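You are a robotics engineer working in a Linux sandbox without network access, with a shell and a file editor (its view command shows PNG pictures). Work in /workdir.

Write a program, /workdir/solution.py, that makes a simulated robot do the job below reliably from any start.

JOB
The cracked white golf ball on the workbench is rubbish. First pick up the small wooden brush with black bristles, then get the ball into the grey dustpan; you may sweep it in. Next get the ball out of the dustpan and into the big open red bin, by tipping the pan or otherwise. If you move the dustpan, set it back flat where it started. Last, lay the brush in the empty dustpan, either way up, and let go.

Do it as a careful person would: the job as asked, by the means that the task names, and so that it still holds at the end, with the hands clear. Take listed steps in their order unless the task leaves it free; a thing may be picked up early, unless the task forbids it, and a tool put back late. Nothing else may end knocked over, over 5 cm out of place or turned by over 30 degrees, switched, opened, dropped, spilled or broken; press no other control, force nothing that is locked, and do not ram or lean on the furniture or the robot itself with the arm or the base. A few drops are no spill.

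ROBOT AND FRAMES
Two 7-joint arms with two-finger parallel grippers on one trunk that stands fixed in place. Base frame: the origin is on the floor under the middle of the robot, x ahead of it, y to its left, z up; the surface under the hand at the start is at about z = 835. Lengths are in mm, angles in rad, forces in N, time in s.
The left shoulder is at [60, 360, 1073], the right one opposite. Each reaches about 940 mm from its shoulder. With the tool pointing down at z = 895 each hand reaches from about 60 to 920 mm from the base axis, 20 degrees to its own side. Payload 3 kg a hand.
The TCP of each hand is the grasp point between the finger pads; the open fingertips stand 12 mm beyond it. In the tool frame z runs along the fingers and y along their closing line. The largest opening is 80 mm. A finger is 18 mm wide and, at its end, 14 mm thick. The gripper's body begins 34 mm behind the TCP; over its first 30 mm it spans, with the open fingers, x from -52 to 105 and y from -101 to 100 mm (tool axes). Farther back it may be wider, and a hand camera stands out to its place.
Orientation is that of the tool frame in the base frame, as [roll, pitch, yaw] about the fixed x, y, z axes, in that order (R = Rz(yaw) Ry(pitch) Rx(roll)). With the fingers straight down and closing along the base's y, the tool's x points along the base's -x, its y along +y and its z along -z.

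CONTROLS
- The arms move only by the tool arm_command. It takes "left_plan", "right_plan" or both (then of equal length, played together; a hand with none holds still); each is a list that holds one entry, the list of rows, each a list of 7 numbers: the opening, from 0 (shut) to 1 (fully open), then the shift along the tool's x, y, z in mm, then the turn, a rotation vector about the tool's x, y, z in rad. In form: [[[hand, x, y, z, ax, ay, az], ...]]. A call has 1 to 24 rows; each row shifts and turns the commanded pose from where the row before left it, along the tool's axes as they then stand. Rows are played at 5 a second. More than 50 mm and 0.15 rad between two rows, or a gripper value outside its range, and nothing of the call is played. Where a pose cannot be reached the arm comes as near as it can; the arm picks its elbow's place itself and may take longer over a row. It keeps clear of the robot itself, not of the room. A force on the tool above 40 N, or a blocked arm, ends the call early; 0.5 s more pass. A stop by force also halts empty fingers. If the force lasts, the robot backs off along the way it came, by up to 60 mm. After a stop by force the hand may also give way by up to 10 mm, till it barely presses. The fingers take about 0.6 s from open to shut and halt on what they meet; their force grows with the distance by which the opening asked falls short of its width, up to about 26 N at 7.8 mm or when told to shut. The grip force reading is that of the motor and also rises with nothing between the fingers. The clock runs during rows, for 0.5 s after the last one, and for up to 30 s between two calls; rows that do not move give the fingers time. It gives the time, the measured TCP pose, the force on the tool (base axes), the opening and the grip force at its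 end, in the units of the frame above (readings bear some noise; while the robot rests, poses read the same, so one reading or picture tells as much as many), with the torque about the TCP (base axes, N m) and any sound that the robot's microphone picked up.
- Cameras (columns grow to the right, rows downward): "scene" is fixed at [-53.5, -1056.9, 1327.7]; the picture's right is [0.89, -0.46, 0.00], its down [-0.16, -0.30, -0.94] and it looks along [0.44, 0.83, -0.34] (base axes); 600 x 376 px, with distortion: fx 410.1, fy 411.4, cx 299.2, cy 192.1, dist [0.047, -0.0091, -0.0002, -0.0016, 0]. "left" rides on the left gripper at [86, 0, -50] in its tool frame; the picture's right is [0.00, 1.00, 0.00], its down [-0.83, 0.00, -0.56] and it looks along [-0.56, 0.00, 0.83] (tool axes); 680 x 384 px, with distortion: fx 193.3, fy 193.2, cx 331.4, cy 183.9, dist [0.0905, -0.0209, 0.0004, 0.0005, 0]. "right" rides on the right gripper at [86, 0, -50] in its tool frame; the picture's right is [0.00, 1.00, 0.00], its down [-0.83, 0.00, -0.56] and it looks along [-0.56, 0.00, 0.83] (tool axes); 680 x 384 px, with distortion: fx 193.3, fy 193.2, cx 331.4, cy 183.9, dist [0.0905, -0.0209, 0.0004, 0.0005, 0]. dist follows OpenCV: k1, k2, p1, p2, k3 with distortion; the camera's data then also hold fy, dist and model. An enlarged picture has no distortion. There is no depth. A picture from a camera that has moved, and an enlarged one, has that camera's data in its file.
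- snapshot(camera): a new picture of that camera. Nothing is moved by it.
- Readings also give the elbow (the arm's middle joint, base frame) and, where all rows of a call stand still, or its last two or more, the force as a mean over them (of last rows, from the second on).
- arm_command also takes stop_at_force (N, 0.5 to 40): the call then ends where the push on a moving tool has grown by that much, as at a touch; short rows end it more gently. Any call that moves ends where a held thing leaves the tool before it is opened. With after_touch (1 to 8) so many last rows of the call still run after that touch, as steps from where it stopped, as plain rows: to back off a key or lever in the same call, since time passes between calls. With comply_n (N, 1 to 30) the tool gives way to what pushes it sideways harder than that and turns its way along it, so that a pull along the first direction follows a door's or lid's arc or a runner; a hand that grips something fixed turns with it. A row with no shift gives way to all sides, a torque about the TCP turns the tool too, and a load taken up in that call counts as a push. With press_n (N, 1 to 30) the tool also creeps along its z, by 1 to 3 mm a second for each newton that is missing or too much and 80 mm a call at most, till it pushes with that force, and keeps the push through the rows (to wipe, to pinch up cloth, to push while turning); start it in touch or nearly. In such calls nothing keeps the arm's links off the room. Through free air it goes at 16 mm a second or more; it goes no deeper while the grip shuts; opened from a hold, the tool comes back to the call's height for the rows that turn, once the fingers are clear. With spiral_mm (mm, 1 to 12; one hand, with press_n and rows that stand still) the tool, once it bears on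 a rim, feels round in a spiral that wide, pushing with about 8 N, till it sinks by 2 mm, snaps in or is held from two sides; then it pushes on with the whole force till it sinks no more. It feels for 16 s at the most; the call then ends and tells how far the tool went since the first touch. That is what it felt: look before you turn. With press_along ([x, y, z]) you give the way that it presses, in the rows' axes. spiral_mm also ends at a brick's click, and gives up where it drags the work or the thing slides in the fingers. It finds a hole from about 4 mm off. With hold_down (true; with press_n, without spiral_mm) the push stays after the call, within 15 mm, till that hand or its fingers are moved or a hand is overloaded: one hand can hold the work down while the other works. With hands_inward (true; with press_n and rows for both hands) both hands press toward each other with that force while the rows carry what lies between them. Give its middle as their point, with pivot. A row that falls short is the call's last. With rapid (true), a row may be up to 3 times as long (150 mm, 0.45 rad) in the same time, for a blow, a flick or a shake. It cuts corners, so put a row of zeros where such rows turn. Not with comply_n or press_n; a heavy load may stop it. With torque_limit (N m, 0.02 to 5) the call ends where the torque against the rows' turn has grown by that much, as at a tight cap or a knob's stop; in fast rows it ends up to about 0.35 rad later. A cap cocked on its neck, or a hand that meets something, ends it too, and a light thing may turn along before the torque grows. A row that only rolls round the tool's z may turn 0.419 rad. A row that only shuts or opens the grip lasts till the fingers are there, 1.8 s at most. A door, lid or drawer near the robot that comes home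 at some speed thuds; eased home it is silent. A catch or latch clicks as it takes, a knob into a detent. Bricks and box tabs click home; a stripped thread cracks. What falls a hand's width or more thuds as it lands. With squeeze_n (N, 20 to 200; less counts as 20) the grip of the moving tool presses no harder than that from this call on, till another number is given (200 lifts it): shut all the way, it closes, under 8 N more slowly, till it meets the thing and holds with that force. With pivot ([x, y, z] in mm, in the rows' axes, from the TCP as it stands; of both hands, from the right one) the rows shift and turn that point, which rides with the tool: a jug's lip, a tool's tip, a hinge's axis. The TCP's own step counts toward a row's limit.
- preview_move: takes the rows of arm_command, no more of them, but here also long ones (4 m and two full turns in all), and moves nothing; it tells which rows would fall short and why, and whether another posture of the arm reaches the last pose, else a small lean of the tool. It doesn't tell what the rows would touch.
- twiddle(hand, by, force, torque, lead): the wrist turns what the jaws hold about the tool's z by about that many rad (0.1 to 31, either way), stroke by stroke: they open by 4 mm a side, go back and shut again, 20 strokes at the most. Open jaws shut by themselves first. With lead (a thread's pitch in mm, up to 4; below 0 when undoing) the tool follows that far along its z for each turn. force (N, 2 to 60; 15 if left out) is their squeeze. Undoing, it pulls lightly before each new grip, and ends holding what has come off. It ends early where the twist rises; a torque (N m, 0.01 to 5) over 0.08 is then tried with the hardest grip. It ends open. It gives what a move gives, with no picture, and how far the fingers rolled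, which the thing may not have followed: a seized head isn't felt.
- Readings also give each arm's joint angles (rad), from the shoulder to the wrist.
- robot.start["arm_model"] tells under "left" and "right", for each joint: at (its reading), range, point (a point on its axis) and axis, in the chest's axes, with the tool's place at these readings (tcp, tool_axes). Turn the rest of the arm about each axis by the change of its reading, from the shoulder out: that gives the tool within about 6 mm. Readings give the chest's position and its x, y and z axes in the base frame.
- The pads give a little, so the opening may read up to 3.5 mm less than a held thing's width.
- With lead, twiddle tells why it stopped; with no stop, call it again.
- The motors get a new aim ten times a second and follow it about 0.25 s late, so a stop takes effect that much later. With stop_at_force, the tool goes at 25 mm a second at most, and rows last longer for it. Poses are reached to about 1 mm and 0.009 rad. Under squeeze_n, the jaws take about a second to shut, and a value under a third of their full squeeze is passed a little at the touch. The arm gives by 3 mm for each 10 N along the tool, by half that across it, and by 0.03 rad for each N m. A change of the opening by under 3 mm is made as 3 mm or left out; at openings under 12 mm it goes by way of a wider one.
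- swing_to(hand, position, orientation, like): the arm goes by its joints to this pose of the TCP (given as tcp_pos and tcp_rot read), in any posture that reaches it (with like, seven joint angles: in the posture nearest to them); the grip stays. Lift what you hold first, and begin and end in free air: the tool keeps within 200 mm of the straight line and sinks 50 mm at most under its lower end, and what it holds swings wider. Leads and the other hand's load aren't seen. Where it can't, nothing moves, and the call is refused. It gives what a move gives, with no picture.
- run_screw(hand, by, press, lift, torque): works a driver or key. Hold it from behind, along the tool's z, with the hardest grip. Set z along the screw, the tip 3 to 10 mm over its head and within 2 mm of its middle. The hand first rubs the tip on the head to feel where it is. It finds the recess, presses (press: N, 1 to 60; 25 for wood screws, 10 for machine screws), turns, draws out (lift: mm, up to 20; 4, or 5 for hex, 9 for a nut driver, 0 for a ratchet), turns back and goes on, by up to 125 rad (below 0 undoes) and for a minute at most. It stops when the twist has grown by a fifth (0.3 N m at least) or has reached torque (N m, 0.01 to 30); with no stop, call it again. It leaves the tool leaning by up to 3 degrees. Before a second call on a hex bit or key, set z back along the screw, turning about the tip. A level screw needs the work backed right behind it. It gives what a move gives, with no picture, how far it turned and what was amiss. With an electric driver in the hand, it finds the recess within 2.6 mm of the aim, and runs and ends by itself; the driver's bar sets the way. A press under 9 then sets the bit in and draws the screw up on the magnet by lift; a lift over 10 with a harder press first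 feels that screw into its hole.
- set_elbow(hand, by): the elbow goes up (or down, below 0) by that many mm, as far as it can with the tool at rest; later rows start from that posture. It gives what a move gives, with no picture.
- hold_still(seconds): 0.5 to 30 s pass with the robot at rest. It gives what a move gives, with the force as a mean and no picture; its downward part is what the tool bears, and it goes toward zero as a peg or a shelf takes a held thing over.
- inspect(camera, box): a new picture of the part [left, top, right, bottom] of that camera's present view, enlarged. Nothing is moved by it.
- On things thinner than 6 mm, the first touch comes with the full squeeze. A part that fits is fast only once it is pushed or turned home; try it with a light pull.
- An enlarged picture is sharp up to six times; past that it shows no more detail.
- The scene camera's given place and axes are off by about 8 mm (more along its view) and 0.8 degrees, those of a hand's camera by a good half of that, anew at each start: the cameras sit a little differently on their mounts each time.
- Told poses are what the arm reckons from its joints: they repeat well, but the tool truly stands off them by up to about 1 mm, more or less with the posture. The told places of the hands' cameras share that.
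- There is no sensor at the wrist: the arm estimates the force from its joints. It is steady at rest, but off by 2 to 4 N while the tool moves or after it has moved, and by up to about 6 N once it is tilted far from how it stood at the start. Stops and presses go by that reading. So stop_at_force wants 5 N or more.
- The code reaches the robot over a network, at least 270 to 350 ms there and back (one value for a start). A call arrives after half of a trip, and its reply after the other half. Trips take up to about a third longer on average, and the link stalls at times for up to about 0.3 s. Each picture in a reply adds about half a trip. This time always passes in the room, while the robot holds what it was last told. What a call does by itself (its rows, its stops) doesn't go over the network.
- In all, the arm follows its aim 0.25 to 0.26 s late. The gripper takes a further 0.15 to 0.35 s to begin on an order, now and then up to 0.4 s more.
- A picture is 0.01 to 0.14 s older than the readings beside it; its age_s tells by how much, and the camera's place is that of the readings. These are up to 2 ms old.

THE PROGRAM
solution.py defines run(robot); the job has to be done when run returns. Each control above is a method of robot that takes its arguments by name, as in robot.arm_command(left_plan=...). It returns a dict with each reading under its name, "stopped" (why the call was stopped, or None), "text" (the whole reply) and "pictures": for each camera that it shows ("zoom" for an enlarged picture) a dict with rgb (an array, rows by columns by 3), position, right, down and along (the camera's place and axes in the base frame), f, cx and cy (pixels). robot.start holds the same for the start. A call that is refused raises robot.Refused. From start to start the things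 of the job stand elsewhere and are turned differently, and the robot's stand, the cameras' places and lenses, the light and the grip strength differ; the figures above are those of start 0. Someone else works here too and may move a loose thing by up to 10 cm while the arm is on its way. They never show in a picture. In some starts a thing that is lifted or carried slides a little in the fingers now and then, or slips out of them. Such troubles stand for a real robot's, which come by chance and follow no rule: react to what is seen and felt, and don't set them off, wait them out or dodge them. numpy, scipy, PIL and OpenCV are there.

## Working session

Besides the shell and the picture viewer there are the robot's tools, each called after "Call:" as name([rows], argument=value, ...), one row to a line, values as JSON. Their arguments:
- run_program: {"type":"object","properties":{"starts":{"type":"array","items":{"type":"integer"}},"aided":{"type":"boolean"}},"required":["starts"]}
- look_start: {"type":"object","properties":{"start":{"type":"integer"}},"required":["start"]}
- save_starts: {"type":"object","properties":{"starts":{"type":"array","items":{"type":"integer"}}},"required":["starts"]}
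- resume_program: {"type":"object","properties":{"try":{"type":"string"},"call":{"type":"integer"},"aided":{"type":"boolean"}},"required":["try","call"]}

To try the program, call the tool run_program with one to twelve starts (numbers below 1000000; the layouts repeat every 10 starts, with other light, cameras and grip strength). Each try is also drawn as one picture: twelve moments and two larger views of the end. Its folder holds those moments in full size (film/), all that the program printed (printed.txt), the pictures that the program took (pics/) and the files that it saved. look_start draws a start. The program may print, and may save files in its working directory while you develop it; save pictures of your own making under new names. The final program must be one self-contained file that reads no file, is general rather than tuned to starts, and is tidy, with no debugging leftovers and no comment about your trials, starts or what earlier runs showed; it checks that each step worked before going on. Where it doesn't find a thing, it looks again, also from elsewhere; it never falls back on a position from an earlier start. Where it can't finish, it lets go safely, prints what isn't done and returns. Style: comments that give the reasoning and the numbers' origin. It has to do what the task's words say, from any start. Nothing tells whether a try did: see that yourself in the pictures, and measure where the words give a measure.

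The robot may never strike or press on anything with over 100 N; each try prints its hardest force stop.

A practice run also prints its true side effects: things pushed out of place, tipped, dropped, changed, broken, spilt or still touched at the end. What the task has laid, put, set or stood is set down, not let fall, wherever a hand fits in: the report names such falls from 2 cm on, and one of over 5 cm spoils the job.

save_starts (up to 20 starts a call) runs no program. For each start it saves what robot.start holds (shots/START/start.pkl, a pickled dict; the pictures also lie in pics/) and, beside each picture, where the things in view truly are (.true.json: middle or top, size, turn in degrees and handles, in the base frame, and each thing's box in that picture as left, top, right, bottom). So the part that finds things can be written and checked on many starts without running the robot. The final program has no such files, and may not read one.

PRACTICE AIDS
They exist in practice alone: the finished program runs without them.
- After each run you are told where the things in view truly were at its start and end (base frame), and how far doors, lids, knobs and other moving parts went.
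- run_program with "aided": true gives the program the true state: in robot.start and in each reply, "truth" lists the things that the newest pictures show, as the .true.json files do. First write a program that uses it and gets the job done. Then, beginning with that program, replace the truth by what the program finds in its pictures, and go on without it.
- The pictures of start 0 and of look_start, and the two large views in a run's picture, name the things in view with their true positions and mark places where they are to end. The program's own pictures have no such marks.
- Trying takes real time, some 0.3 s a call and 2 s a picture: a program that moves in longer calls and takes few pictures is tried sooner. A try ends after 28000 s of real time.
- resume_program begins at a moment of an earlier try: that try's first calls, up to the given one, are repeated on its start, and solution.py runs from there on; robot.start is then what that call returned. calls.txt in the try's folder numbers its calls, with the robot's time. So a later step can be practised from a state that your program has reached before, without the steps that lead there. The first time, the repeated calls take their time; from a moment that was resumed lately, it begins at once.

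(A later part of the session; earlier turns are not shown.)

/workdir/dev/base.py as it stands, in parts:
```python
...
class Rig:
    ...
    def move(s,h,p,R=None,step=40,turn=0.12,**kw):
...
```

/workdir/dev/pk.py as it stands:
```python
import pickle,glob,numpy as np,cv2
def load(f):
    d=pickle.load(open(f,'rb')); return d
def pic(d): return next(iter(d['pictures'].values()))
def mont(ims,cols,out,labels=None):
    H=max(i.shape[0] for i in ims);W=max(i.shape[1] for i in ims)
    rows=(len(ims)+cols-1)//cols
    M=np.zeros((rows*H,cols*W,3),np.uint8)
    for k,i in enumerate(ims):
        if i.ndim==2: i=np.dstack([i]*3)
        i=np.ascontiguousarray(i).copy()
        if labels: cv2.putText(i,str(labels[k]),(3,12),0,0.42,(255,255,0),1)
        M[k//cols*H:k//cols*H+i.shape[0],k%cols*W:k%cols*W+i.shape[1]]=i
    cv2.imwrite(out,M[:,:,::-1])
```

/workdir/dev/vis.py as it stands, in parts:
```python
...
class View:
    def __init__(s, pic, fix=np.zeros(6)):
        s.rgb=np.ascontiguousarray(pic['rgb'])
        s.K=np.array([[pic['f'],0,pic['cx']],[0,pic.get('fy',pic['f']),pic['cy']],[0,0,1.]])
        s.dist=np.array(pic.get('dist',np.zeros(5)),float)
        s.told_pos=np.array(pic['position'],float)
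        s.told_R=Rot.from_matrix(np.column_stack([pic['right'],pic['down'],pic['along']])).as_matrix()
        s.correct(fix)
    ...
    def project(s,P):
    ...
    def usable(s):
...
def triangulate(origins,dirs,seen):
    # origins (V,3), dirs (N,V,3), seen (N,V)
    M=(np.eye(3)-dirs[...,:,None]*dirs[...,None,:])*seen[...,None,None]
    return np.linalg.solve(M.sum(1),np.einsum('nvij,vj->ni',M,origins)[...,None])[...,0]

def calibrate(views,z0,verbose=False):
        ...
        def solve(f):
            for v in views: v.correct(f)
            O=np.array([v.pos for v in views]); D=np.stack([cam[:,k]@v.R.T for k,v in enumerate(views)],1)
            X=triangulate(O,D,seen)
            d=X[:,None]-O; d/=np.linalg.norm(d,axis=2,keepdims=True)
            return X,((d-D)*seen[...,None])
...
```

View /workdir/v/a.png

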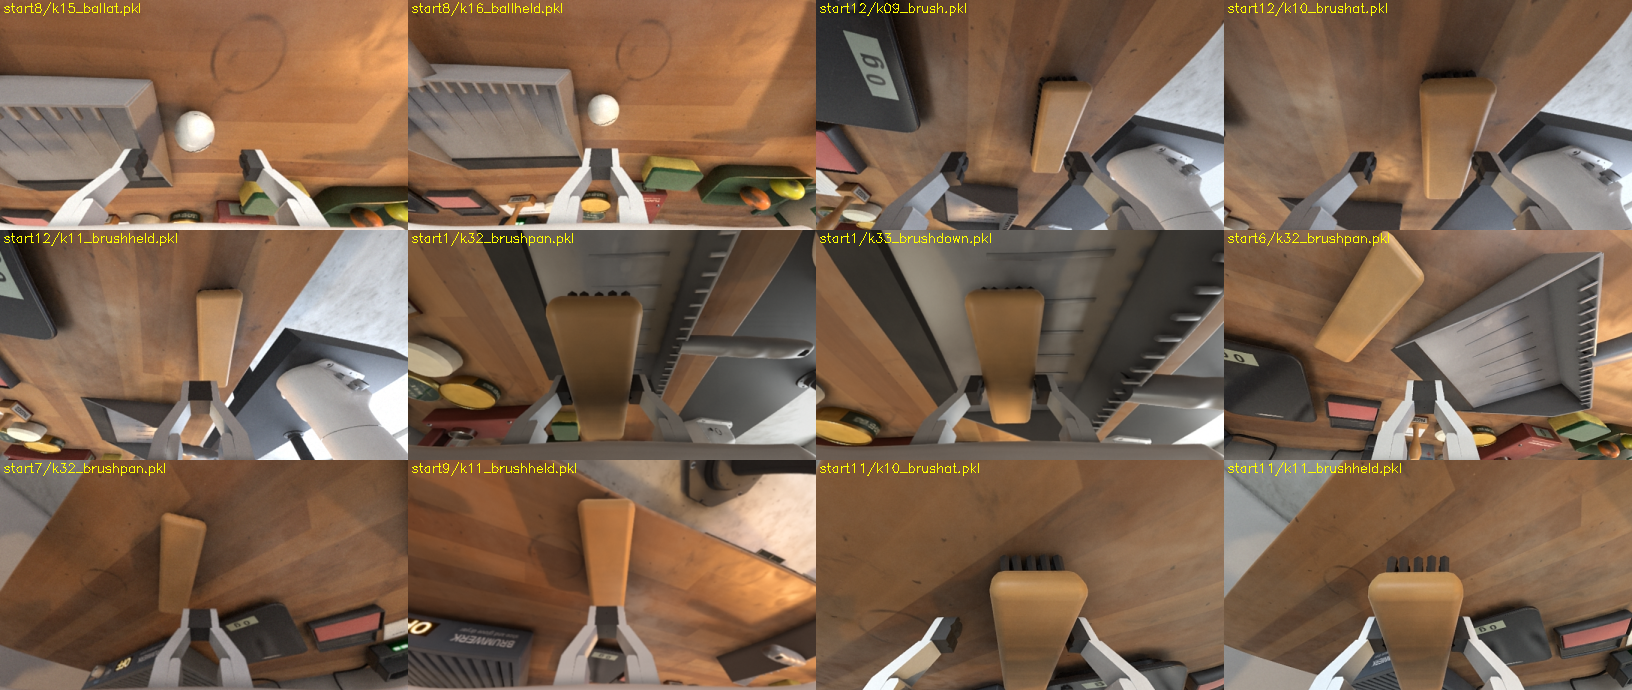

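```bash
cd /workdir; cp -r runs/004_start0 runs/005_start0 2>/dev/null; python3 -c "
import sys; sys.path.insert(0,'dev')
from pk import *
ims=[];lab=[]
for s in (1,2,3,4,5,6,7,8,9,10,11,12):
    rgb=pic(load(f'runs/005_start{s}/k01_rightA.pkl'))['rgb'][40:230,90:500]
    L=np.log(cv2.GaussianBlur(rgb.astype(np.float32),(0,0),1)+4)
    a=L[...,0]-L[...,1]; b=L[...,1]-L[...,2]
    y=(b-a)
    hue=np.degrees(np.arctan2(b,a))
    ims+=[rgb,np.clip((y+0.15)/0.4*255,0,255).astype(np.uint8)]; lab+=[s,'']
mont(ims,4,'v/a.png',lab)
"
```

```text
(no output)
```

View /workdir/v/a.png

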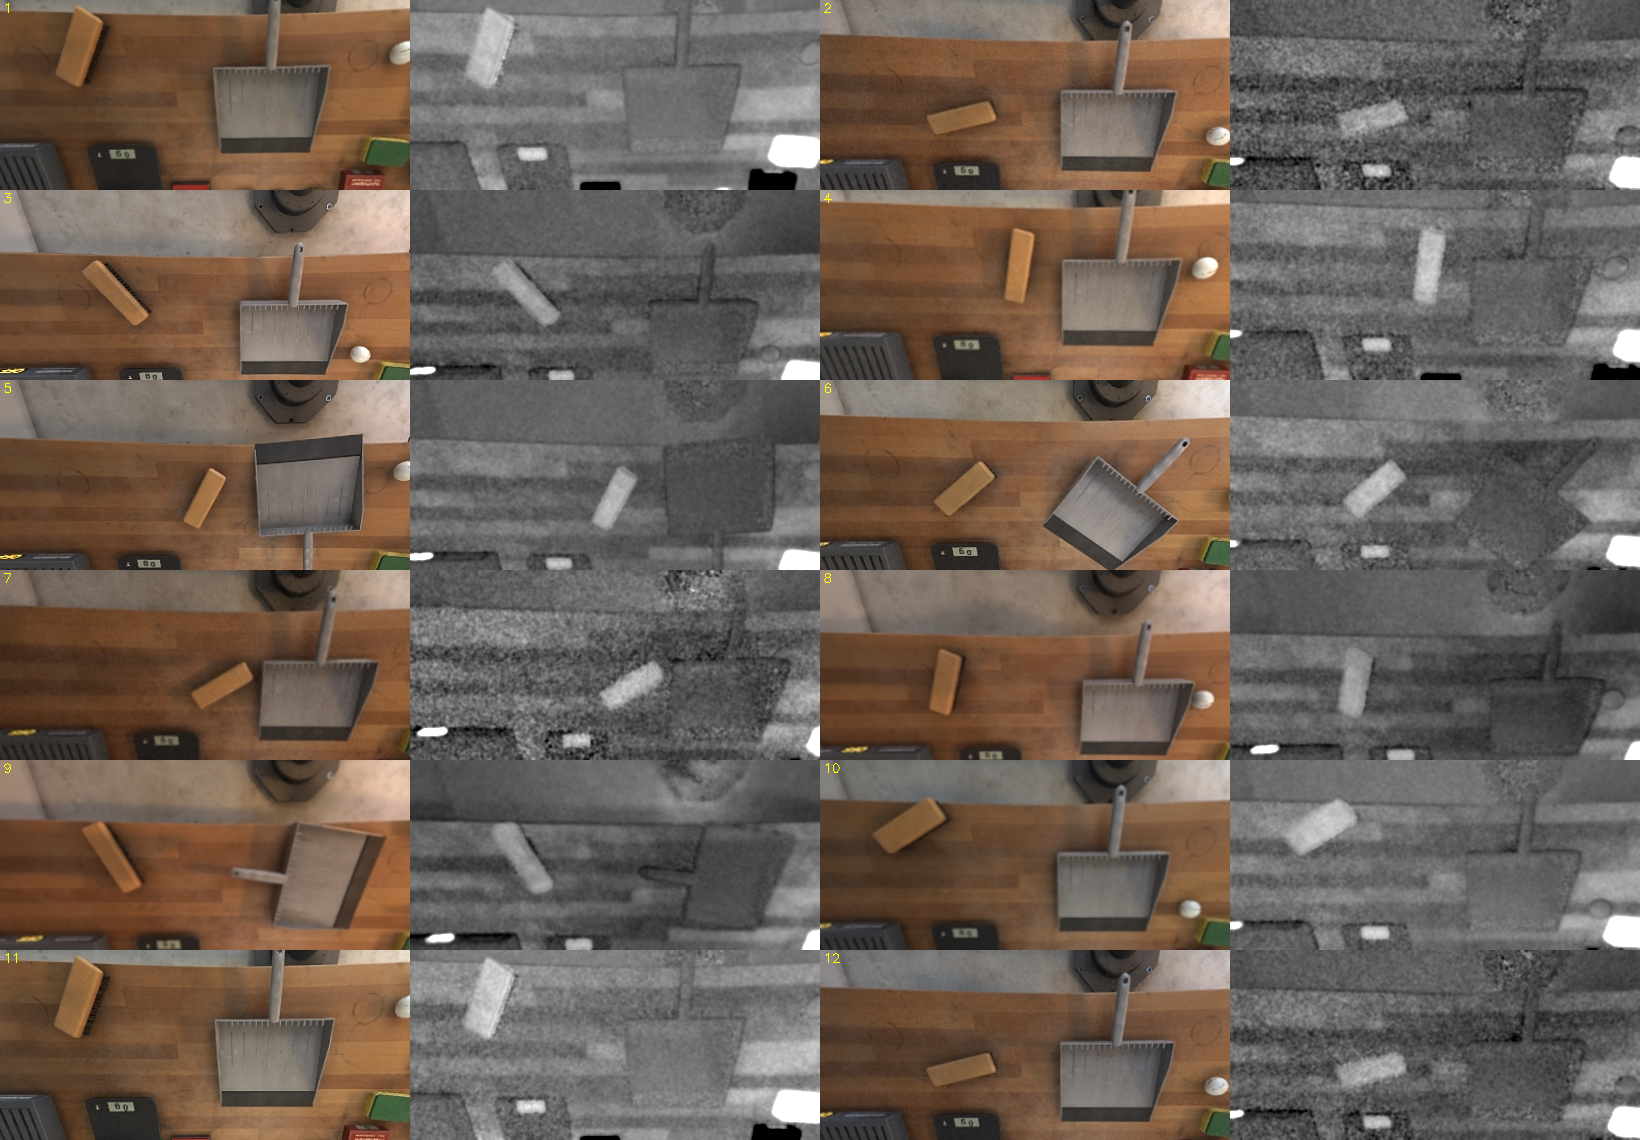

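```bash
cd /workdir; cat > dev/data.py <<'EOF'
import sys,os; sys.path.insert(0,'dev')
from pk import *
def things(d,T):
    for t in d['truth']:
        if t['name']=='dustpan':
            a=np.radians(t['yaw'])
            c=np.array(t['top'][:2]) if 'top' in t else np.array(t['centre'][:2])+38*np.array([np.cos(a),np.sin(a)])
            T['pan']=np.array([*c,835,a,0,0])
        for k,n in (('ball','cracked golf ball'),('brush','shoe brush'),('bin','red bin')):
            if t['name']==n: T[k]=np.array([*t['centre'][:2],835 if k=='bin' else t['centre'][2],np.radians(t['yaw']),0,0])
    return dict(T)
def episode(s,run='005'):
    T={};out=[]
    for f in sorted(glob.glob(f'runs/{run}_start{s}/k*.pkl')):
        d=load(f); out.append(dict(tag=f.split('_')[-1][:-4],k=int(os.path.basename(f)[1:3]),hand=next(iter(d['pictures'])),pic=pic(d),T=things(d,T),pose=d['_pose']))
    return out
EOF
cat > dev/stats.py <<'EOF'
from data import *; from vis import *
np.set_printoptions(precision=2,suppress=True,linewidth=200)
S={}; FX={}
for s in range(13):
    E=episode(s)
    for h in ('left','right'):
        vs=[View(e['pic']) for e in E[:8] if e['hand']==h]
        fix,z=calibrate(vs,835); FX[s,h]=fix
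        def F(v):
            L=np.log(cv2.GaussianBlur(v.rgb.astype(np.float32),(0,0),1)+4)
            return np.dstack([L.mean(2),L[...,0]-L[...,2],2*L[...,1]-L[...,0]-L[...,2],L[...,0]-L[...,1]])
        f=F(vs[0]); m=(f[...,1]>0.55)&(np.abs(f[...,2])<0.25); ref=np.median(f[m],0)
        print(s,h,fix[:3].round(1),np.degrees(fix[3:]),round(z,1),'wood',ref)
        for e in E:
            if e['hand']!=h or e['tag'] not in (h+'A',h+'B',h+'C',h+'D','brush','ball','ballpan','ballheldpan','brushpan','brushfree','binball','binheld'): continue
            v=View(e['pic'],fix); f=F(v); us=v.usable(); T=e['T']
            def add(name,q,pts):
                P=Rot.from_euler('z',q[3]).apply(pts)+q[:3]; uv=v.project(P).round().astype(int)
                for u,w in uv:
                    if 0<=u<680 and 0<=w<384 and us[w,u]: S.setdefault(name,[]).append(np.r_[f[w,u]-ref,f[w,u][1]/ref[1]])
            if h=='right' and e['tag']!='brushpan': add('brush',T['brush'],[[x,y,19] for x in(-55,0,55) for y in (-10,10)])
            if e['k']<10 or e['tag']=='ball':
                add('panfloor',T['pan'],[[x,y,4] for x in(20,60) for y in (-40,0,40)])
                add('lip',T['pan'],[[110,y,5] for y in (-60,0,60)])
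                add('bin',T['bin'],[[x,y,80] for x in(-50,50) for y in (-80,0,80)])
                add('wood',T['pan']*[1,1,1,0,0,0],[[x,y,0] for x in(-100,0) for y in (-330,-280,250)])
            if h=='left' and e['tag'] in('leftA','leftB','leftC','leftD','ball'): add('ball',T['ball'],[[0,0,0],[6,0,0],[0,6,0]])
            if e['tag']=='ballpan' and s!=8: add('ballpan',T['ball'],[[0,0,0],[6,0,0],[0,6,0]]); add('ballpan_bg',T['ball'],[[0,40,0],[0,-40,0]])
            if e['tag']=='binball' and s!=8: add('ballbin',T['ball'],[[0,0,0],[6,0,0],[0,6,0]])
pickle.dump(FX,open('dev/fx.pkl','wb'))
for k,v in S.items():
    v=np.array(v); print(k,len(v),*[f'{n} {np.percentile(v[:,i],[3,20,50,80,97])}' for i,n in enumerate(('L','warm','yel','red'))])
EOF
python3 dev/stats.py
```

```text
0 left [ 6.2 -0.  -8.2] [-0.42 -0.17 -0.31] 835.3 wood [4.36 0.7  0.02 0.34]
0 right [-1.1  0.7 -5.4] [0.51 0.66 0.22] 834.2 wood [4.49 0.72 0.01 0.36]
1 left [ 3.6 -0.5 -0.9] [-0.4   0.1  -0.05] 834.9 wood [4.52 0.71 0.04 0.34]
1 right [ 6.4  1.9 -5.9] [-0.04 -0.07  0.6 ] 835.9 wood [4.33 0.73 0.04 0.34]
2 left [-0.3 -0.5 -2.2] [-0.22  0.11 -0.27] 833.7 wood [ 4.35  0.69 -0.02  0.36]
2 right [1.8 2.6 3.3] [ 0.12 -0.39 -0.3 ] 836.1 wood [4.41 0.71 0.01 0.35]
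3 left [ 0.2 -0.4 -0.9] [ 0.53  0.38 -0.19] 834.2 wood [ 4.33  0.72 -0.02  0.37]
3 right [ 1.6 -3.9 -5.6] [-0.59 -0.21  0.23] 835.0 wood [ 4.43  0.72 -0.    0.36]
4 left [ 1.8  3.4 -2.4] [0.07 0.16 0.24] 834.6 wood [4.39 0.73 0.02 0.36]
4 right [ 0.9 -3.8 -5.7] [-0.04 -0.61 -0.29] 837.0 wood [4.48 0.75 0.03 0.36]
5 left [2.9 2.1 2.5] [0.3  0.22 0.27] 833.4 wood [ 4.34  0.73 -0.03  0.38]
5 right [ 3.2  6.6 -7.8] [-0.27  0.17 -0.21] 835.4 wood [4.32 0.73 0.01 0.35]
6 left [-0.   2.4  5.8] [-0.14  0.29 -0.36] 834.1 wood [4.53 0.72 0.03 0.34]
6 right [-0.5 -0.6  2.9] [0.1  0.28 0.09] 836.9 wood [4.42 0.71 0.03 0.34]
7 left [-1.8 -2.3 12. ] [ 0.06 -0.17 -0.13] 833.5 wood [ 4.39  0.76 -0.01  0.38]
7 right [-0.1 -0.9 -0.8] [-0.12  0.09 -0.09] 835.7 wood [4.17 0.82 0.01 0.4 ]
8 left [ 3.4 -0.  -1.6] [ 0.42  0.49 -0.6 ] 834.6 wood [4.36 0.75 0.01 0.37]
8 right [ 3.5  6.3 -4.8] [ 0.31 -0.58  0.15] 833.7 wood [ 4.34  0.77 -0.01  0.39]
9 left [ 0.3  5.  -3.7] [-0.46  0.25 -0.54] 832.5 wood [4.26 0.8  0.03 0.39]
9 right [1.3 0.7 1.5] [-0.74 -0.03  0.36] 836.1 wood [ 4.27  0.86 -0.01  0.43]
10 left [-1.6 -0.3 -4. ] [-0.32  0.55 -0.09] 835.9 wood [4.37 0.69 0.02 0.33]
10 right [ 4.5 -6.  -3.8] [-0.14  0.33  0.14] 837.2 wood [4.27 0.67 0.04 0.31]
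11 left [-2.1  0.5  0.2] [-0.22  0.31 -0.02] 834.6 wood [4.27 0.74 0.05 0.35]
11 right [ 3.6 -3.8  5.7] [ 0.22 -0.08 -0.02] 833.6 wood [4.44 0.69 0.05 0.32]
12 left [ 4.2 -2.  -0.1] [-0.41 -0.33 -0.46] 833.6 wood [ 4.53  0.72 -0.03  0.37]
12 right [ 0.3 -0.7  1.9] [ 0.11 -0.06  0.09] 836.4 wood [4.32 0.66 0.01 0.32]
panfloor 605 L [0.23 0.37 0.44 0.53 0.69] warm [-0.68 -0.62 -0.57 -0.55 -0.53] yel [-0.05 -0.04 -0.03 -0.02 -0.  ] red [-0.32 -0.29 -0.27 -0.26 -0.25]
lip 292 L [-0.54 -0.42 -0.31 -0.22 -0.03] warm [-0.68 -0.6  -0.56 -0.55 -0.36] yel [-0.05 -0.03 -0.01  0.    0.02] red [-0.31 -0.29 -0.28 -0.27 -0.16]
bin 325 L [-1.77 -1.31 -0.78 -0.51 -0.31] warm [0.49 0.6  0.83 1.12 1.37] yel [-1.55 -1.22 -1.07 -0.98 -0.88] red [0.71 0.81 0.94 1.17 1.41]
wood 494 L [-0.18 -0.02  0.16  0.35  0.61] warm [-0.33 -0.09  0.    0.06  0.14] yel [-0.06 -0.04 -0.01  0.05  0.13] red [-0.15 -0.04 -0.01  0.02  0.05]
ball 217 L [0.77 0.91 0.99 1.08 1.19] warm [-0.7  -0.64 -0.59 -0.5  -0.43] yel [-0.01  0.01  0.02  0.03  0.07] red [-0.36 -0.33 -0.31 -0.27 -0.23]
ballpan 108 L [0.62 0.81 0.94 1.03 1.12] warm [-0.66 -0.62 -0.6  -0.58 -0.54] yel [-0.    0.    0.01  0.02  0.03] red [-0.33 -0.32 -0.3  -0.3  -0.27]
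ballpan_bg 72 L [0.13 0.31 0.43 0.58 0.67] warm [-0.65 -0.59 -0.57 -0.55 -0.53] yel [-0.04 -0.03 -0.02 -0.    0.02] red [-0.31 -0.29 -0.28 -0.27 -0.26]
ballbin 72 L [0.47 0.61 0.69 0.82 0.91] warm [-0.71 -0.67 -0.62 -0.57 -0.52] yel [-0.11 -0.08 -0.06 -0.05 -0.03] red [-0.33 -0.31 -0.28 -0.24 -0.21]
brush 436 L [0.15 0.23 0.32 0.46 0.58] warm [-0.03  0.03  0.08  0.13  0.16] yel [0.07 0.1  0.11 0.13 0.15] red [-0.06 -0.04 -0.01  0.01  0.02]
```

```bash
cd /workdir; mkdir -p src; cat > src/10_vision.py <<'EOF'
"""Brush in one hand; the other takes the ball to the dustpan and on to the bin.

The job allows any way of getting the ball into the pan and out again, so it is
lifted and set down by hand and the pan never has to move. All things are found
by fitting their outlines to the hand cameras' pictures, after the cameras have
been calibrated on the bench's own texture. Lengths are in mm, angles in rad.
A pose is [x, y, z, yaw, pitch, roll] in the base frame.
"""
import itertools

import cv2
import numpy as np
from scipy.ndimage import map_coordinates
from scipy.optimize import least_squares
from scipy.spatial import ConvexHull
from scipy.spatial.transform import Rotation

BENCH_GUESS = 835.0     # the given height; the survey measures the true one
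BALL_RADIUS = 21.35     # a golf ball is 42.7 mm across


# ---------------------------------------------------------------- geometry

def axes(pose):
    """Rotation matrix of a pose, or of many."""
    return Rotation.from_euler("ZYX", np.asarray(pose)[..., 3:]).as_matrix()


def to_base(pose, points):
    return np.asarray(points, float) @ axes(pose).T + pose[:3]


def to_local(pose, points):
    return (np.asarray(points, float) - pose[:3]) @ axes(pose)


def pose_of(position, rotation):
    return np.r_[position, Rotation.from_matrix(rotation).as_euler("ZYX")]


def unit(vectors):
    return vectors / np.maximum(np.linalg.norm(vectors, axis=-1, keepdims=True), 1e-9)


def grid(*ranges):
    return np.array(list(itertools.product(*ranges)), float)


def ramp(value, low, high):
    return np.clip((value - low) / (high - low), 0, 1)


# ---------------------------------------------------------------- pictures

class View:
    """One picture of a hand camera, with its geometry and its colours."""

    def __init__(self, picture):
        self.matrix = np.array([[picture["f"], 0, picture["cx"]],
                                [0, picture.get("fy", picture["f"]), picture["cy"]],
                                [0, 0, 1.0]])
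        self.dist = np.array(picture.get("dist", np.zeros(5)), float)
        self.told_eye = np.array(picture["position"], float)
        self.told_axes = Rotation.from_matrix(np.column_stack(
            [picture["right"], picture["down"], picture["along"]])).as_matrix()
        self.correct(np.zeros(6))
        # In logarithms, shade and exposure only add a constant to all three channels.
        rgb = np.asarray(picture["rgb"], np.float32)
        self.log = np.log(cv2.GaussianBlur(rgb, (0, 0), 0.8) + 4)
        r, g, b = np.moveaxis(self.log, 2, 0)
        self.tones = np.dstack([(r + g + b) / 3, r - b, 2 * g - r - b, r - g])
        self.usable = np.ones(rgb.shape[:2], np.uint8)
        self.colours = {}

    def correct(self, mount):
        """Apply the mount's error: a shift and a turn in the camera's own axes."""
        self.eye = self.told_eye + self.told_axes @ mount[:3]
        self.axes = self.told_axes @ Rotation.from_rotvec(mount[3:]).as_matrix()

    def project(self, points):
        """Column and row of base points; far off the picture for those out of view."""
        p = (np.asarray(points, float) - self.eye) @ self.axes
        depth = np.maximum(p[..., 2], 1e-3)
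        x, y = p[..., 0] / depth, p[..., 1] / depth
        r2 = x * x + y * y
        k1, k2, p1, p2, k3 = self.dist
        radial = 1 + r2 * (k1 + r2 * (k2 + r2 * k3))
        u = self.matrix[0, 0] * (x * radial + 2 * p1 * x * y + p2 * (r2 + 2 * x * x))
        v = self.matrix[1, 1] * (y * radial + 2 * p2 * x * y + p1 * (r2 + 2 * y * y))
        pixels = np.stack([u, v], -1) + self.matrix[:2, 2]
        pixels[r2 > 4] = -1e4       # past the picture's corners the lens model folds back
        return pixels

    def pixel_size(self, points):
        return np.linalg.norm(points - self.eye, axis=-1) / self.matrix[0, 0]

    def sample(self, images, points):
        """Whether each point is in plain view, and each image's value there."""
        pixels = self.project(points)
        where = [pixels[..., 1], pixels[..., 0]]
        return [map_coordinates(self.usable, where, order=0) > 0,
                *(map_coordinates(image, where, order=1) for image in images)]

    def hide(self, points, margin=5):
        """Mask out the convex body with these corners, plus a margin in pixels."""
        pixels = self.project(points)
        pixels = pixels[pixels[:, 0] > -1e3].astype(np.int32)
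        if len(pixels) > 2:
            outline = cv2.convexHull(pixels)
            cv2.fillConvexPoly(self.usable, outline, 0)
            cv2.polylines(self.usable, [outline], True, 0, 2 * margin)

    def wood_tones(self):
        """Median tones of the bench, the one large orange-brown area in a survey picture."""
        _, warm, yellow, _ = np.moveaxis(self.tones, 2, 0)
        wood = (warm > 0.45) & (np.abs(yellow) < 0.3) & (self.usable > 0)
        return np.median(self.tones[wood if wood.any() else self.usable > 0], axis=0)

    def classify(self, wood):
        """Soft masks of the materials. Tones count from the bench's, which cancels the
        camera's cast and gain; each ramp lies between the two materials' own values."""
        light, warm, yellow, red = np.moveaxis(self.tones - wood, 2, 0)
        yellow = cv2.GaussianBlur(yellow, (0, 0), 1.0)      # faint, so grain matters
        plain = ramp(np.abs(yellow), 0.4, 0.25)             # neither red nor green nor yellow
        # Warmth: -0.6 for grey and white, -0.3 for glare on the bench, 0 for wood.
        grey = ramp(warm, -0.2, -0.45) * plain
        # Lightness: ball 1.0, pan floor 0.45, pan lip -0.3, bristles below that.
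        black = ramp(light, 0.0, -0.3) * ramp(warm, -0.1, -0.35) * plain
        # Yellowness: 0.11 for the brush's back, within 0.05 of zero for the bench's planks.
        beech = ramp(yellow, 0.03, 0.1) * ramp(warm, -0.35, -0.15) * plain
        self.colours = {
            "grey": grey, "black": black, "beech": beech,
            "light grey": grey * ramp(light, -0.2, 0.15),
            "white": grey * ramp(light, 0.0, 1.0),
            "brush": np.maximum(beech, black),
            "red": ramp(red, 0.2, 0.6),                     # bin 0.7 and more, bench 0
            "wood": ramp(warm, -0.45, -0.3) * plain,
        }


# ---------------------------------------------------------------- calibration

def match_patch(patch, window):
    """Offset of the patch from the window's middle, to a part of a pixel, or None."""
    s = cv2.matchTemplate(window, patch, cv2.TM_CCOEFF_NORMED)
    i, j = np.unravel_index(s.argmax(), s.shape)
    if s[i, j] < 0.85 or min(i, j) == 0 or max(i, j) == len(s) - 1:
        return None
    s9 = s[i - 1:i + 2, j - 1:j + 2]
    cross = (s9[2, 2] + s9[0, 0] - s9[2, 0] - s9[0, 2]) / 4
    bend = -np.array([[s9[2, 1] + s9[0, 1] - 2 * s9[1, 1], cross],
                      [cross, s9[1, 2] + s9[1, 0] - 2 * s9[1, 1]]])
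    if np.linalg.eigvalsh(bend)[0] < 0.006:     # a ridge, such as a plank's edge, fixes no point
        return None
    slope = np.array([s9[2, 1] - s9[0, 1], s9[1, 2] - s9[1, 0]]) / 2
    return np.array([i, j]) - len(s) // 2 + np.clip(np.linalg.solve(bend, slope), -1, 1)


def track_marks(views, height, reach):
    """Rays (mark, view, xyz; camera axes) to marks seen thrice or more, and which exist.
    Drawn as plans of the bench the pictures look alike, so plain correlation pairs them."""
    step, half = 1.5, 12        # about one picture pixel; patches of 37 mm
    middle = np.mean([view.eye for view in views], axis=0)
    xs, ys = np.arange(250, 950, step), middle[1] + np.arange(-480, 480, step)
    plane = np.stack([*np.meshgrid(xs, ys, indexing="ij"), np.full((len(xs), len(ys)), height)], -1)
    span = half + reach
    plans = []
    for view in views:
        seen, light = view.sample([view.tones[..., 0]], plane)
        clear = cv2.erode(seen.astype(np.uint8), np.ones((2 * span + 3,) * 2), borderValue=0)
        plans.append((cv2.GaussianBlur(light, (0, 0), 1.0), clear))
    tracks = []
    for plan, clear in plans:
        marks = cv2.goodFeaturesToTrack(plan, 250, 0.0005, 14, mask=clear, blockSize=13)
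        for c, r in ([] if marks is None else marks.reshape(-1, 2).astype(int)):
            patch = plan[r - half:r + half + 1, c - half:c + half + 1]
            track = np.full((len(views), 3), np.nan)
            for k, (other, other_clear) in enumerate(plans):
                window = other[r - span:r + span + 1, c - span:c + span + 1]
                shift = match_patch(patch, window) if other_clear[r, c] else None
                if shift is not None:
                    spot = plane[r, c] + np.r_[shift * step, 0]
                    track[k] = unit(spot - views[k].eye) @ views[k].axes
            if np.isfinite(track[:, 0]).sum() >= 3:
                tracks.append(track)
    tracks = np.array(tracks).reshape(-1, len(views), 3)
    return np.nan_to_num(tracks), np.isfinite(tracks[..., 0])


def calibrate(views, height, height_known):
    """The mount's error and the bench's height that make the views agree, or None.
    The views are left corrected by that error."""
    # Unknown, the mount (up to 12 mm off) and the bench shift the plans by up to 25 mm.
    rays, seen = track_marks(views, height, reach=6 if height_known else 16)
    if len(rays) < 20:
        return None

    def intersect(mount):
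        for view in views:
            view.correct(mount)
        eyes = np.array([view.eye for view in views])
        dirs = np.stack([rays[:, k] @ view.axes.T for k, view in enumerate(views)], 1)
        across = (np.eye(3) - dirs[..., :, None] * dirs[..., None, :]) * seen[..., None, None]
        marks = np.linalg.solve(across.sum(1), np.einsum("nvij,vj->ni", across, eyes)[..., None])
        return marks[:, 2, 0], (unit(marks[:, None, :, 0] - eyes) - dirs)[seen]

    spread = np.array([5, 5, 5, 0.008, 0.008, 0.008])       # the mounts' stated scatter

    def misfit(mount):
        heights, ray_errors = intersect(mount)      # rays are good to 0.3 px, or 0.0015 rad
        return np.r_[ray_errors.ravel() / 0.0015, mount / spread, (heights - height) * height_known]

    first = views[0]
    start = np.r_[(first.eye - first.told_eye) @ first.told_axes,
                  Rotation.from_matrix(first.told_axes.T @ first.axes).as_rotvec()]
    mount = least_squares(misfit, start, loss="cauchy", x_scale=spread).x
    heights, _ = intersect(mount)
    # More marks lie on the bench than at any one height on the things standing there.
    commonest = heights[(np.abs(heights - heights[:, None]) < 2).sum(1).argmax()]
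    return mount, np.median(heights[np.abs(heights - commonest) < 3])


# ---------------------------------------------------------------- shapes

class Shape:
    """A rigid thing: its convex outline, its colour, and patches that tell its sides apart."""

    def __init__(self, name, corners, colour, patches, step, solid=None):
        self.name, self.corners, self.colour, self.step = name, np.array(corners, float), colour, step
        self.patches = patches      # (colour, points, the normal they are seen from)
        hull = ConvexHull(self.corners)
        rows = []
        for i, j in itertools.combinations(range(len(hull.simplices)), 2):
            ends = np.intersect1d(hull.simplices[i], hull.simplices[j])
            normals = hull.equations[[i, j], :3]
            if len(ends) == 2 and normals[0] @ normals[1] < 0.999:
                a, b = self.corners[ends]
                count = int(round(np.linalg.norm(b - a) / step))
                rows += [[a + (b - a) * (k + 0.5) / count, unit(b - a), *normals] for k in range(count)]
        rows = np.array([row for row in rows if solid is None or solid(row[0])])
        self.points, self.along, self.face_a, self.face_b = np.moveaxis(rows, 1, 0)

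    def outline(self, eyes):
        """Outline points and outward normals for each eye, all in the thing's own frame,
        as flat lists with the eye's index. An edge is outline if just one of its faces is seen."""
        rays = self.points - eyes[:, None]
        eye, k = np.nonzero((rays * self.face_a).sum(2) * (rays * self.face_b).sum(2) < 0)
        normals = unit(np.cross(self.along[k], rays[eye, k]))
        outward = np.sign((normals * (self.face_a + self.face_b)[k]).sum(1))
        return eye, self.points[k], normals * outward[:, None]


class Sphere(Shape):
    def __init__(self, name, radius, colour, step):
        self.name, self.radius, self.colour, self.step = name, radius, colour, step
        self.corners = radius * unit(np.delete(grid(*[[-1, 0, 1]] * 3), 13, axis=0))
        self.patches = [(colour, grid([-7, 7], [-7, 7], [0]), None)]

    def outline(self, eyes):
        turn = np.linspace(0, 2 * np.pi, 36, endpoint=False)[:, None, None]
        sight = unit(eyes)
        across = unit(np.cross(sight, [0.6, 0.8, 0]))
        lean = self.radius / np.linalg.norm(eyes, axis=1, keepdims=True)    # perspective
        ring = np.cos(turn) * across + np.sin(turn) * np.cross(sight, across)
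        normals = (ring * np.sqrt(np.maximum(1 - lean ** 2, 0)) + lean * sight).reshape(-1, 3)
        return np.tile(np.arange(len(eyes)), len(turn)), self.radius * normals, normals


# The sizes are the things' own, triangulated from pictures to about 2 mm.
BALL = Sphere("ball", BALL_RADIUS, "white", step=5)

# Origin in the middle, x along it. An 18 mm back with rounded edges on 20 mm bristles.
BRUSH = Shape(
    "brush",
    np.vstack([grid([-72, 72], [-20, 20], [18.5]), grid([-74.5, 74.5], [-22.5, 22.5], [14, 3]),
               grid([-72, 72], [-21, 21], [-19])]),
    "brush",
    [("beech", grid(np.linspace(-60, 60, 7), [-11, 11], [19]), [0, 0, 1]),
     ("black", grid(np.linspace(-60, 60, 7), [-11, 11], [-19]), [0, 0, -1]),
     *[(colour, grid(np.linspace(-60, 60, 7), [side * 22], [z]), [0, side, 0])
       for side in (-1, 1) for colour, z in (("beech", 10), ("black", -11))]],
    step=9)

# Origin on the bench under the middle of the floor, x towards the dark lip.
PAN = Shape(
    "dustpan",
    np.vstack([grid([-82], [-122, 122], [0, 50]), grid([-32], [-122, 122], [50]),
               grid([133], [-121, 121], [0])]),
    "grey",
    [("light grey", grid([0, 30, 60], [-70, 0, 70], [4]), None),
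     ("black", grid([97, 110, 122], [-80, -40, 40, 80], [5]), None),
     ("grey", grid(np.linspace(-190, -100, 6), [0], [50]), None)],
    step=16)

# Origin on the bench under its middle, y from the low front to the back wall.
BIN = Shape(
    "bin",
    np.vstack([grid([-104, 104], [-94, 136], [157]), grid([-104, 104], [-138], [80]),
               grid([-100, 100], [-145], [62]), grid([-93, 93], [144], [145]),
               grid([-86, 86], [-117, 134], [0])]),
    "red",
    [("red", grid([-50, 0, 50], [-80, 0, 80], [70]), None)],
    step=16,
    solid=lambda p: not (abs(p[0]) < 100 and p[1] < 0 and p[2] > 150))     # open at the front


# ---------------------------------------------------------------- fitting

def score(shape, views, poses, width):
    """How well each pose explains the views, from 0 to 1: the thing's colour has to end
    within `width` of the outline, and the patches have to show their colours."""
    poses = np.atleast_2d(poses)
    n, turns = len(poses), axes(poses)
    contrast, shown, total = np.zeros(n), np.zeros(n), np.zeros(n)
    hits, tries = np.zeros(n), np.zeros(n)
    for view in views:
        eyes = np.einsum("ni,nij->nj", view.eye - poses[:, :3], turns)
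        k, points, normals = shape.outline(eyes)
        points = np.einsum("nij,nj->ni", turns[k], points) + poses[k, :3]
        normals = np.einsum("nij,nj->ni", turns[k], normals)
        normals *= np.maximum(width, 2 * view.pixel_size(points))[:, None]      # blur is 2 px
        seen, colour = view.sample([view.colours[shape.colour]], [points - normals, points + normals])
        seen = seen.all(0)
        contrast += np.bincount(k, (colour[0] - colour[1]) * seen, n)
        shown += np.bincount(k, seen, n)
        total += np.bincount(k, minlength=n)
        for name, spots, normal in shape.patches:
            seen, colour = view.sample([view.colours[name]],
                                       np.einsum("nij,kj->nki", turns, spots) + poses[:, None, :3])
            weight = seen * (1 if normal is None else np.maximum(unit(eyes[:, None] - spots) @ normal, 0))
            hits += (colour * weight).sum(1)
            tries += weight.sum(1)
    # A thing that is less than half in view can't be vouched for in full.
    return np.maximum(contrast, 0) / np.maximum(shown, 0.45 * total + 1) * hits / (tries + 1e-6)


def refine(shape, views, pose, freedom):
    """Pull the outline onto the nearest edges. `freedom` is how far each of the pose's six
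    numbers may plausibly be off; it also holds what the pictures leave undecided."""
    freedom = np.asarray(freedom, float)
    free = freedom > 0
    for reach in (1.0, 0.6, 0.3, 0.2):
        found = []
        for view in views:
            _, local, normals = shape.outline(to_local(pose, view.eye)[None])
            points, normals = to_base(pose, local), normals @ axes(pose).T
            pixel = view.pixel_size(points)
            offsets = np.maximum(reach * 1.3 * shape.step, 3 * pixel)[:, None] * np.linspace(-1, 1, 25)
            line = points[:, None] + offsets[..., None] * normals[:, None]
            gap = pixel[:, None, None] * normals[:, None]
            seen, colour, *log = view.sample(
                [view.colours[shape.colour], *np.moveaxis(view.log, 2, 0)], [line - gap, line + gap])
            # The colour's end tells which edge is meant; the plain step in the picture is
            # sharper, and is all there is where a thing lies on its own kind of colour.
            step = np.linalg.norm([channel[0] - channel[1] for channel in log], axis=0)
            edge = colour[0] - colour[1] + 0.7 * np.tanh(step / 0.5)
            peak = np.maximum(edge - 0.8 * edge.max(1, keepdims=True), 0) * (
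                np.abs(np.arange(25) - edge.argmax(1)[:, None]) <= 4)
            good = seen.all((0, 2)) & (edge.max(1) > 0.15)
            shift = (peak * offsets).sum(1) / (peak.sum(1) + 1e-9)
            noise = np.maximum(0.7 * pixel, 0.5) + reach * 0.2 * shape.step
            found.append(np.column_stack(
                [local, normals, (points * normals).sum(1) + shift, noise])[good])
        found = np.vstack(found)
        if len(found) < 8:
            break

        def misfit(change, pose=pose, found=found):
            moved = pose.copy()
            moved[free] += change * freedom[free]
            distance = (to_base(moved, found[:, :3]) * found[:, 3:6]).sum(1) - found[:, 6]
            return np.r_[distance / found[:, 7], change]

        pose = pose.copy()
        pose[free] += least_squares(misfit, np.zeros(free.sum()), loss="cauchy").x * freedom[free]
    return pose


def find(shape, views, places, attitudes, freedom, seeds=()):
    """Best pose and its score among all places (x, y) and attitudes (z, yaw, pitch, roll)."""
    middles = np.column_stack([places, np.full(
        len(places), attitudes[:, 0].mean() + shape.corners[:, 2].mean())])
    seen, colour = np.array([view.sample([view.colours[shape.colour]], middles)
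                             for view in views]).transpose(1, 0, 2)
    likely = (colour * seen).sum(0) / np.maximum(seen.sum(0), 1)
    places = places[np.argsort(-likely)[:min(800, (likely > 0.3).sum())]]
    starts = [np.array(seed, float) for seed in seeds]
    if len(places):
        poses = np.hstack([np.repeat(places, len(attitudes), 0), np.tile(attitudes, (len(places), 1))])
        scores = np.concatenate([score(shape, views, batch, shape.step)
                                 for batch in np.array_split(poses, len(poses) // 2000 + 1)])
        for _ in range(6):      # the best few that differ, since near-symmetries score alike
            best = poses[scores.argmax()]
            starts.append(best)
            scores[(np.linalg.norm(poses[:, :3] - best[:3], axis=1) < 2.5 * shape.step)
                   & (np.cos(poses[:, 3:] - best[3:]).min(1) > 0.9)] = -1
    if not starts:
        return None, 0.0
    poses = np.array([refine(shape, views, start, freedom) for start in starts])
    scores = score(shape, views, poses, 0.3 * shape.step)
    return poses[scores.argmax()], scores.max()
EOF
cat > dev/t1.py <<'EOF'
from data import *
import time
exec(open('src/10_vision.py').read())
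np.set_printoptions(precision=1,suppress=True,linewidth=200)
FLIP=np.diag([-1.,1,-1])
def mkview(e,mount,op=80,margin=5):
    v=View(e['pic']); v.correct(mount); p,R=e['pose'][e['hand']]
    for s in (-1,1): v.hide(grid([-10,10],[s*op/2,s*(op/2+18)],[-34,12])@R.T+p,margin)
    v.usable[int(v.project([R@[33,0,-34]+p])[0,1])-12:]=0
    return v
if __name__=='__main__':
  C={}
  for s in range(13):
    E=episode(s); vs={h:[mkview(e,np.zeros(6),margin=25) for e in E[:8] if e['hand']==h] for h in ('left','right')}
    t=time.time()
    r={h:calibrate(vs[h],835.,False) for h in vs}; z=np.mean([r[h][1] for h in vs])
    r2={h:calibrate(vs[h],z,True) for h in vs}
    print(s,[round(r[h][1],1) for h in vs],[(r[h][0][:3],r2[h][0][:3]) for h in vs],round(time.time()-t,1))
    C[s]=({h:r2[h][0] for h in vs},z,{h:vs[h][0].wood_tones() for h in vs})
  pickle.dump(C,open('dev/cal.pkl','wb'))
EOF
python3 dev/t1.py | sed 's/np.float64//g; s/array//g'
```

```text
0 [(835.9), (834.1)] [(([ 5.7, -0.6, -8.2]), ([ 5.9, -0.5, -7.9])), (([-1.3,  0.4, -5.1]), ([-0.7, -0.1, -5.2]))] 2.1
1 [(835.2), (836.7)] [(([ 2.8, -0.3, -0.7]), ([ 2.8, -0.1, -0.9])), (([ 6.3,  1.3, -6.1]), ([ 6.2,  2.4, -5.9]))] 1.9
2 [(834.0), (835.5)] [(([-0.7, -1.1, -2. ]), ([-0.5, -0.8, -2.2])), (([1.7, 2.4, 3.4]), ([1.7, 3.3, 3.1]))] 1.8
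3 [(833.1), (834.6)] [(([ 0.9, -0.5, -0.4]), ([ 0.6, -0. , -0.5])), (([ 1.2, -4.1, -5.6]), ([ 1.4, -3.9, -5.5]))] 1.8
4 [(834.8), (836.3)] [(([ 1.6,  3.2, -2.4]), ([ 1.4,  3.8, -2.5])), (([ 1.3, -4.3, -5.7]), ([ 0.2, -2.9, -5.6]))] 1.9
5 [(837.1), (833.6)] [(([4.2, 2.5, 3.2]), ([3.1, 2.7, 2.9])), (([ 2.9,  6.4, -7.9]), ([ 3. ,  6.2, -7.9]))] 1.9
6 [(834.6), (836.2)] [(([-0. ,  1.5,  5.9]), ([-0.2,  2.1,  5.8])), (([-0.7, -0.6,  3. ]), ([-0.3,  0.5,  2.7]))] 1.9
7 [(834.1), (836.5)] [(([-2.1, -3. , 11.7]), ([-1.9, -2.2, 12.3])), (([-1. , -1.6, -1.4]), ([-1.2, -0.4, -0.8]))] 1.9
8 [(836.0), (834.5)] [(([ 3.1, -0.4, -1.8]), ([ 3.7, -0.4, -1.5])), (([ 2.8,  6.3, -5. ]), ([ 3.2,  6.2, -4.7]))] 1.9
9 [(829.4), (836.6)] [(([ 1.4,  4.8, -3.7]), ([ 0.7,  5.5, -3.1])), (([0.8, 1.2, 1. ]), ([0.5, 2.9, 1. ]))] 1.9
10 [(836.3), (836.4)] [(([-1.8, -0.6, -4. ]), ([-1.7, -0.3, -3.9])), (([ 4. , -6. , -3.5]), ([ 4.5, -5.5, -3.6]))] 1.8
11 [(834.8), (834.6)] [(([-2.1,  0.3,  0.2]), ([-2.5,  0.3,  0.4])), (([ 3.6, -4.2,  5.5]), ([ 3.2, -4.1,  5.8]))] 1.9
12 [(833.3), (836.6)] [(([ 3.9, -2.5, -0.1]), ([ 3.5, -2.1, -0.4])), (([-0.3, -0.6,  2. ]), ([-0. ,  0.1,  1.8]))] 1.9
```

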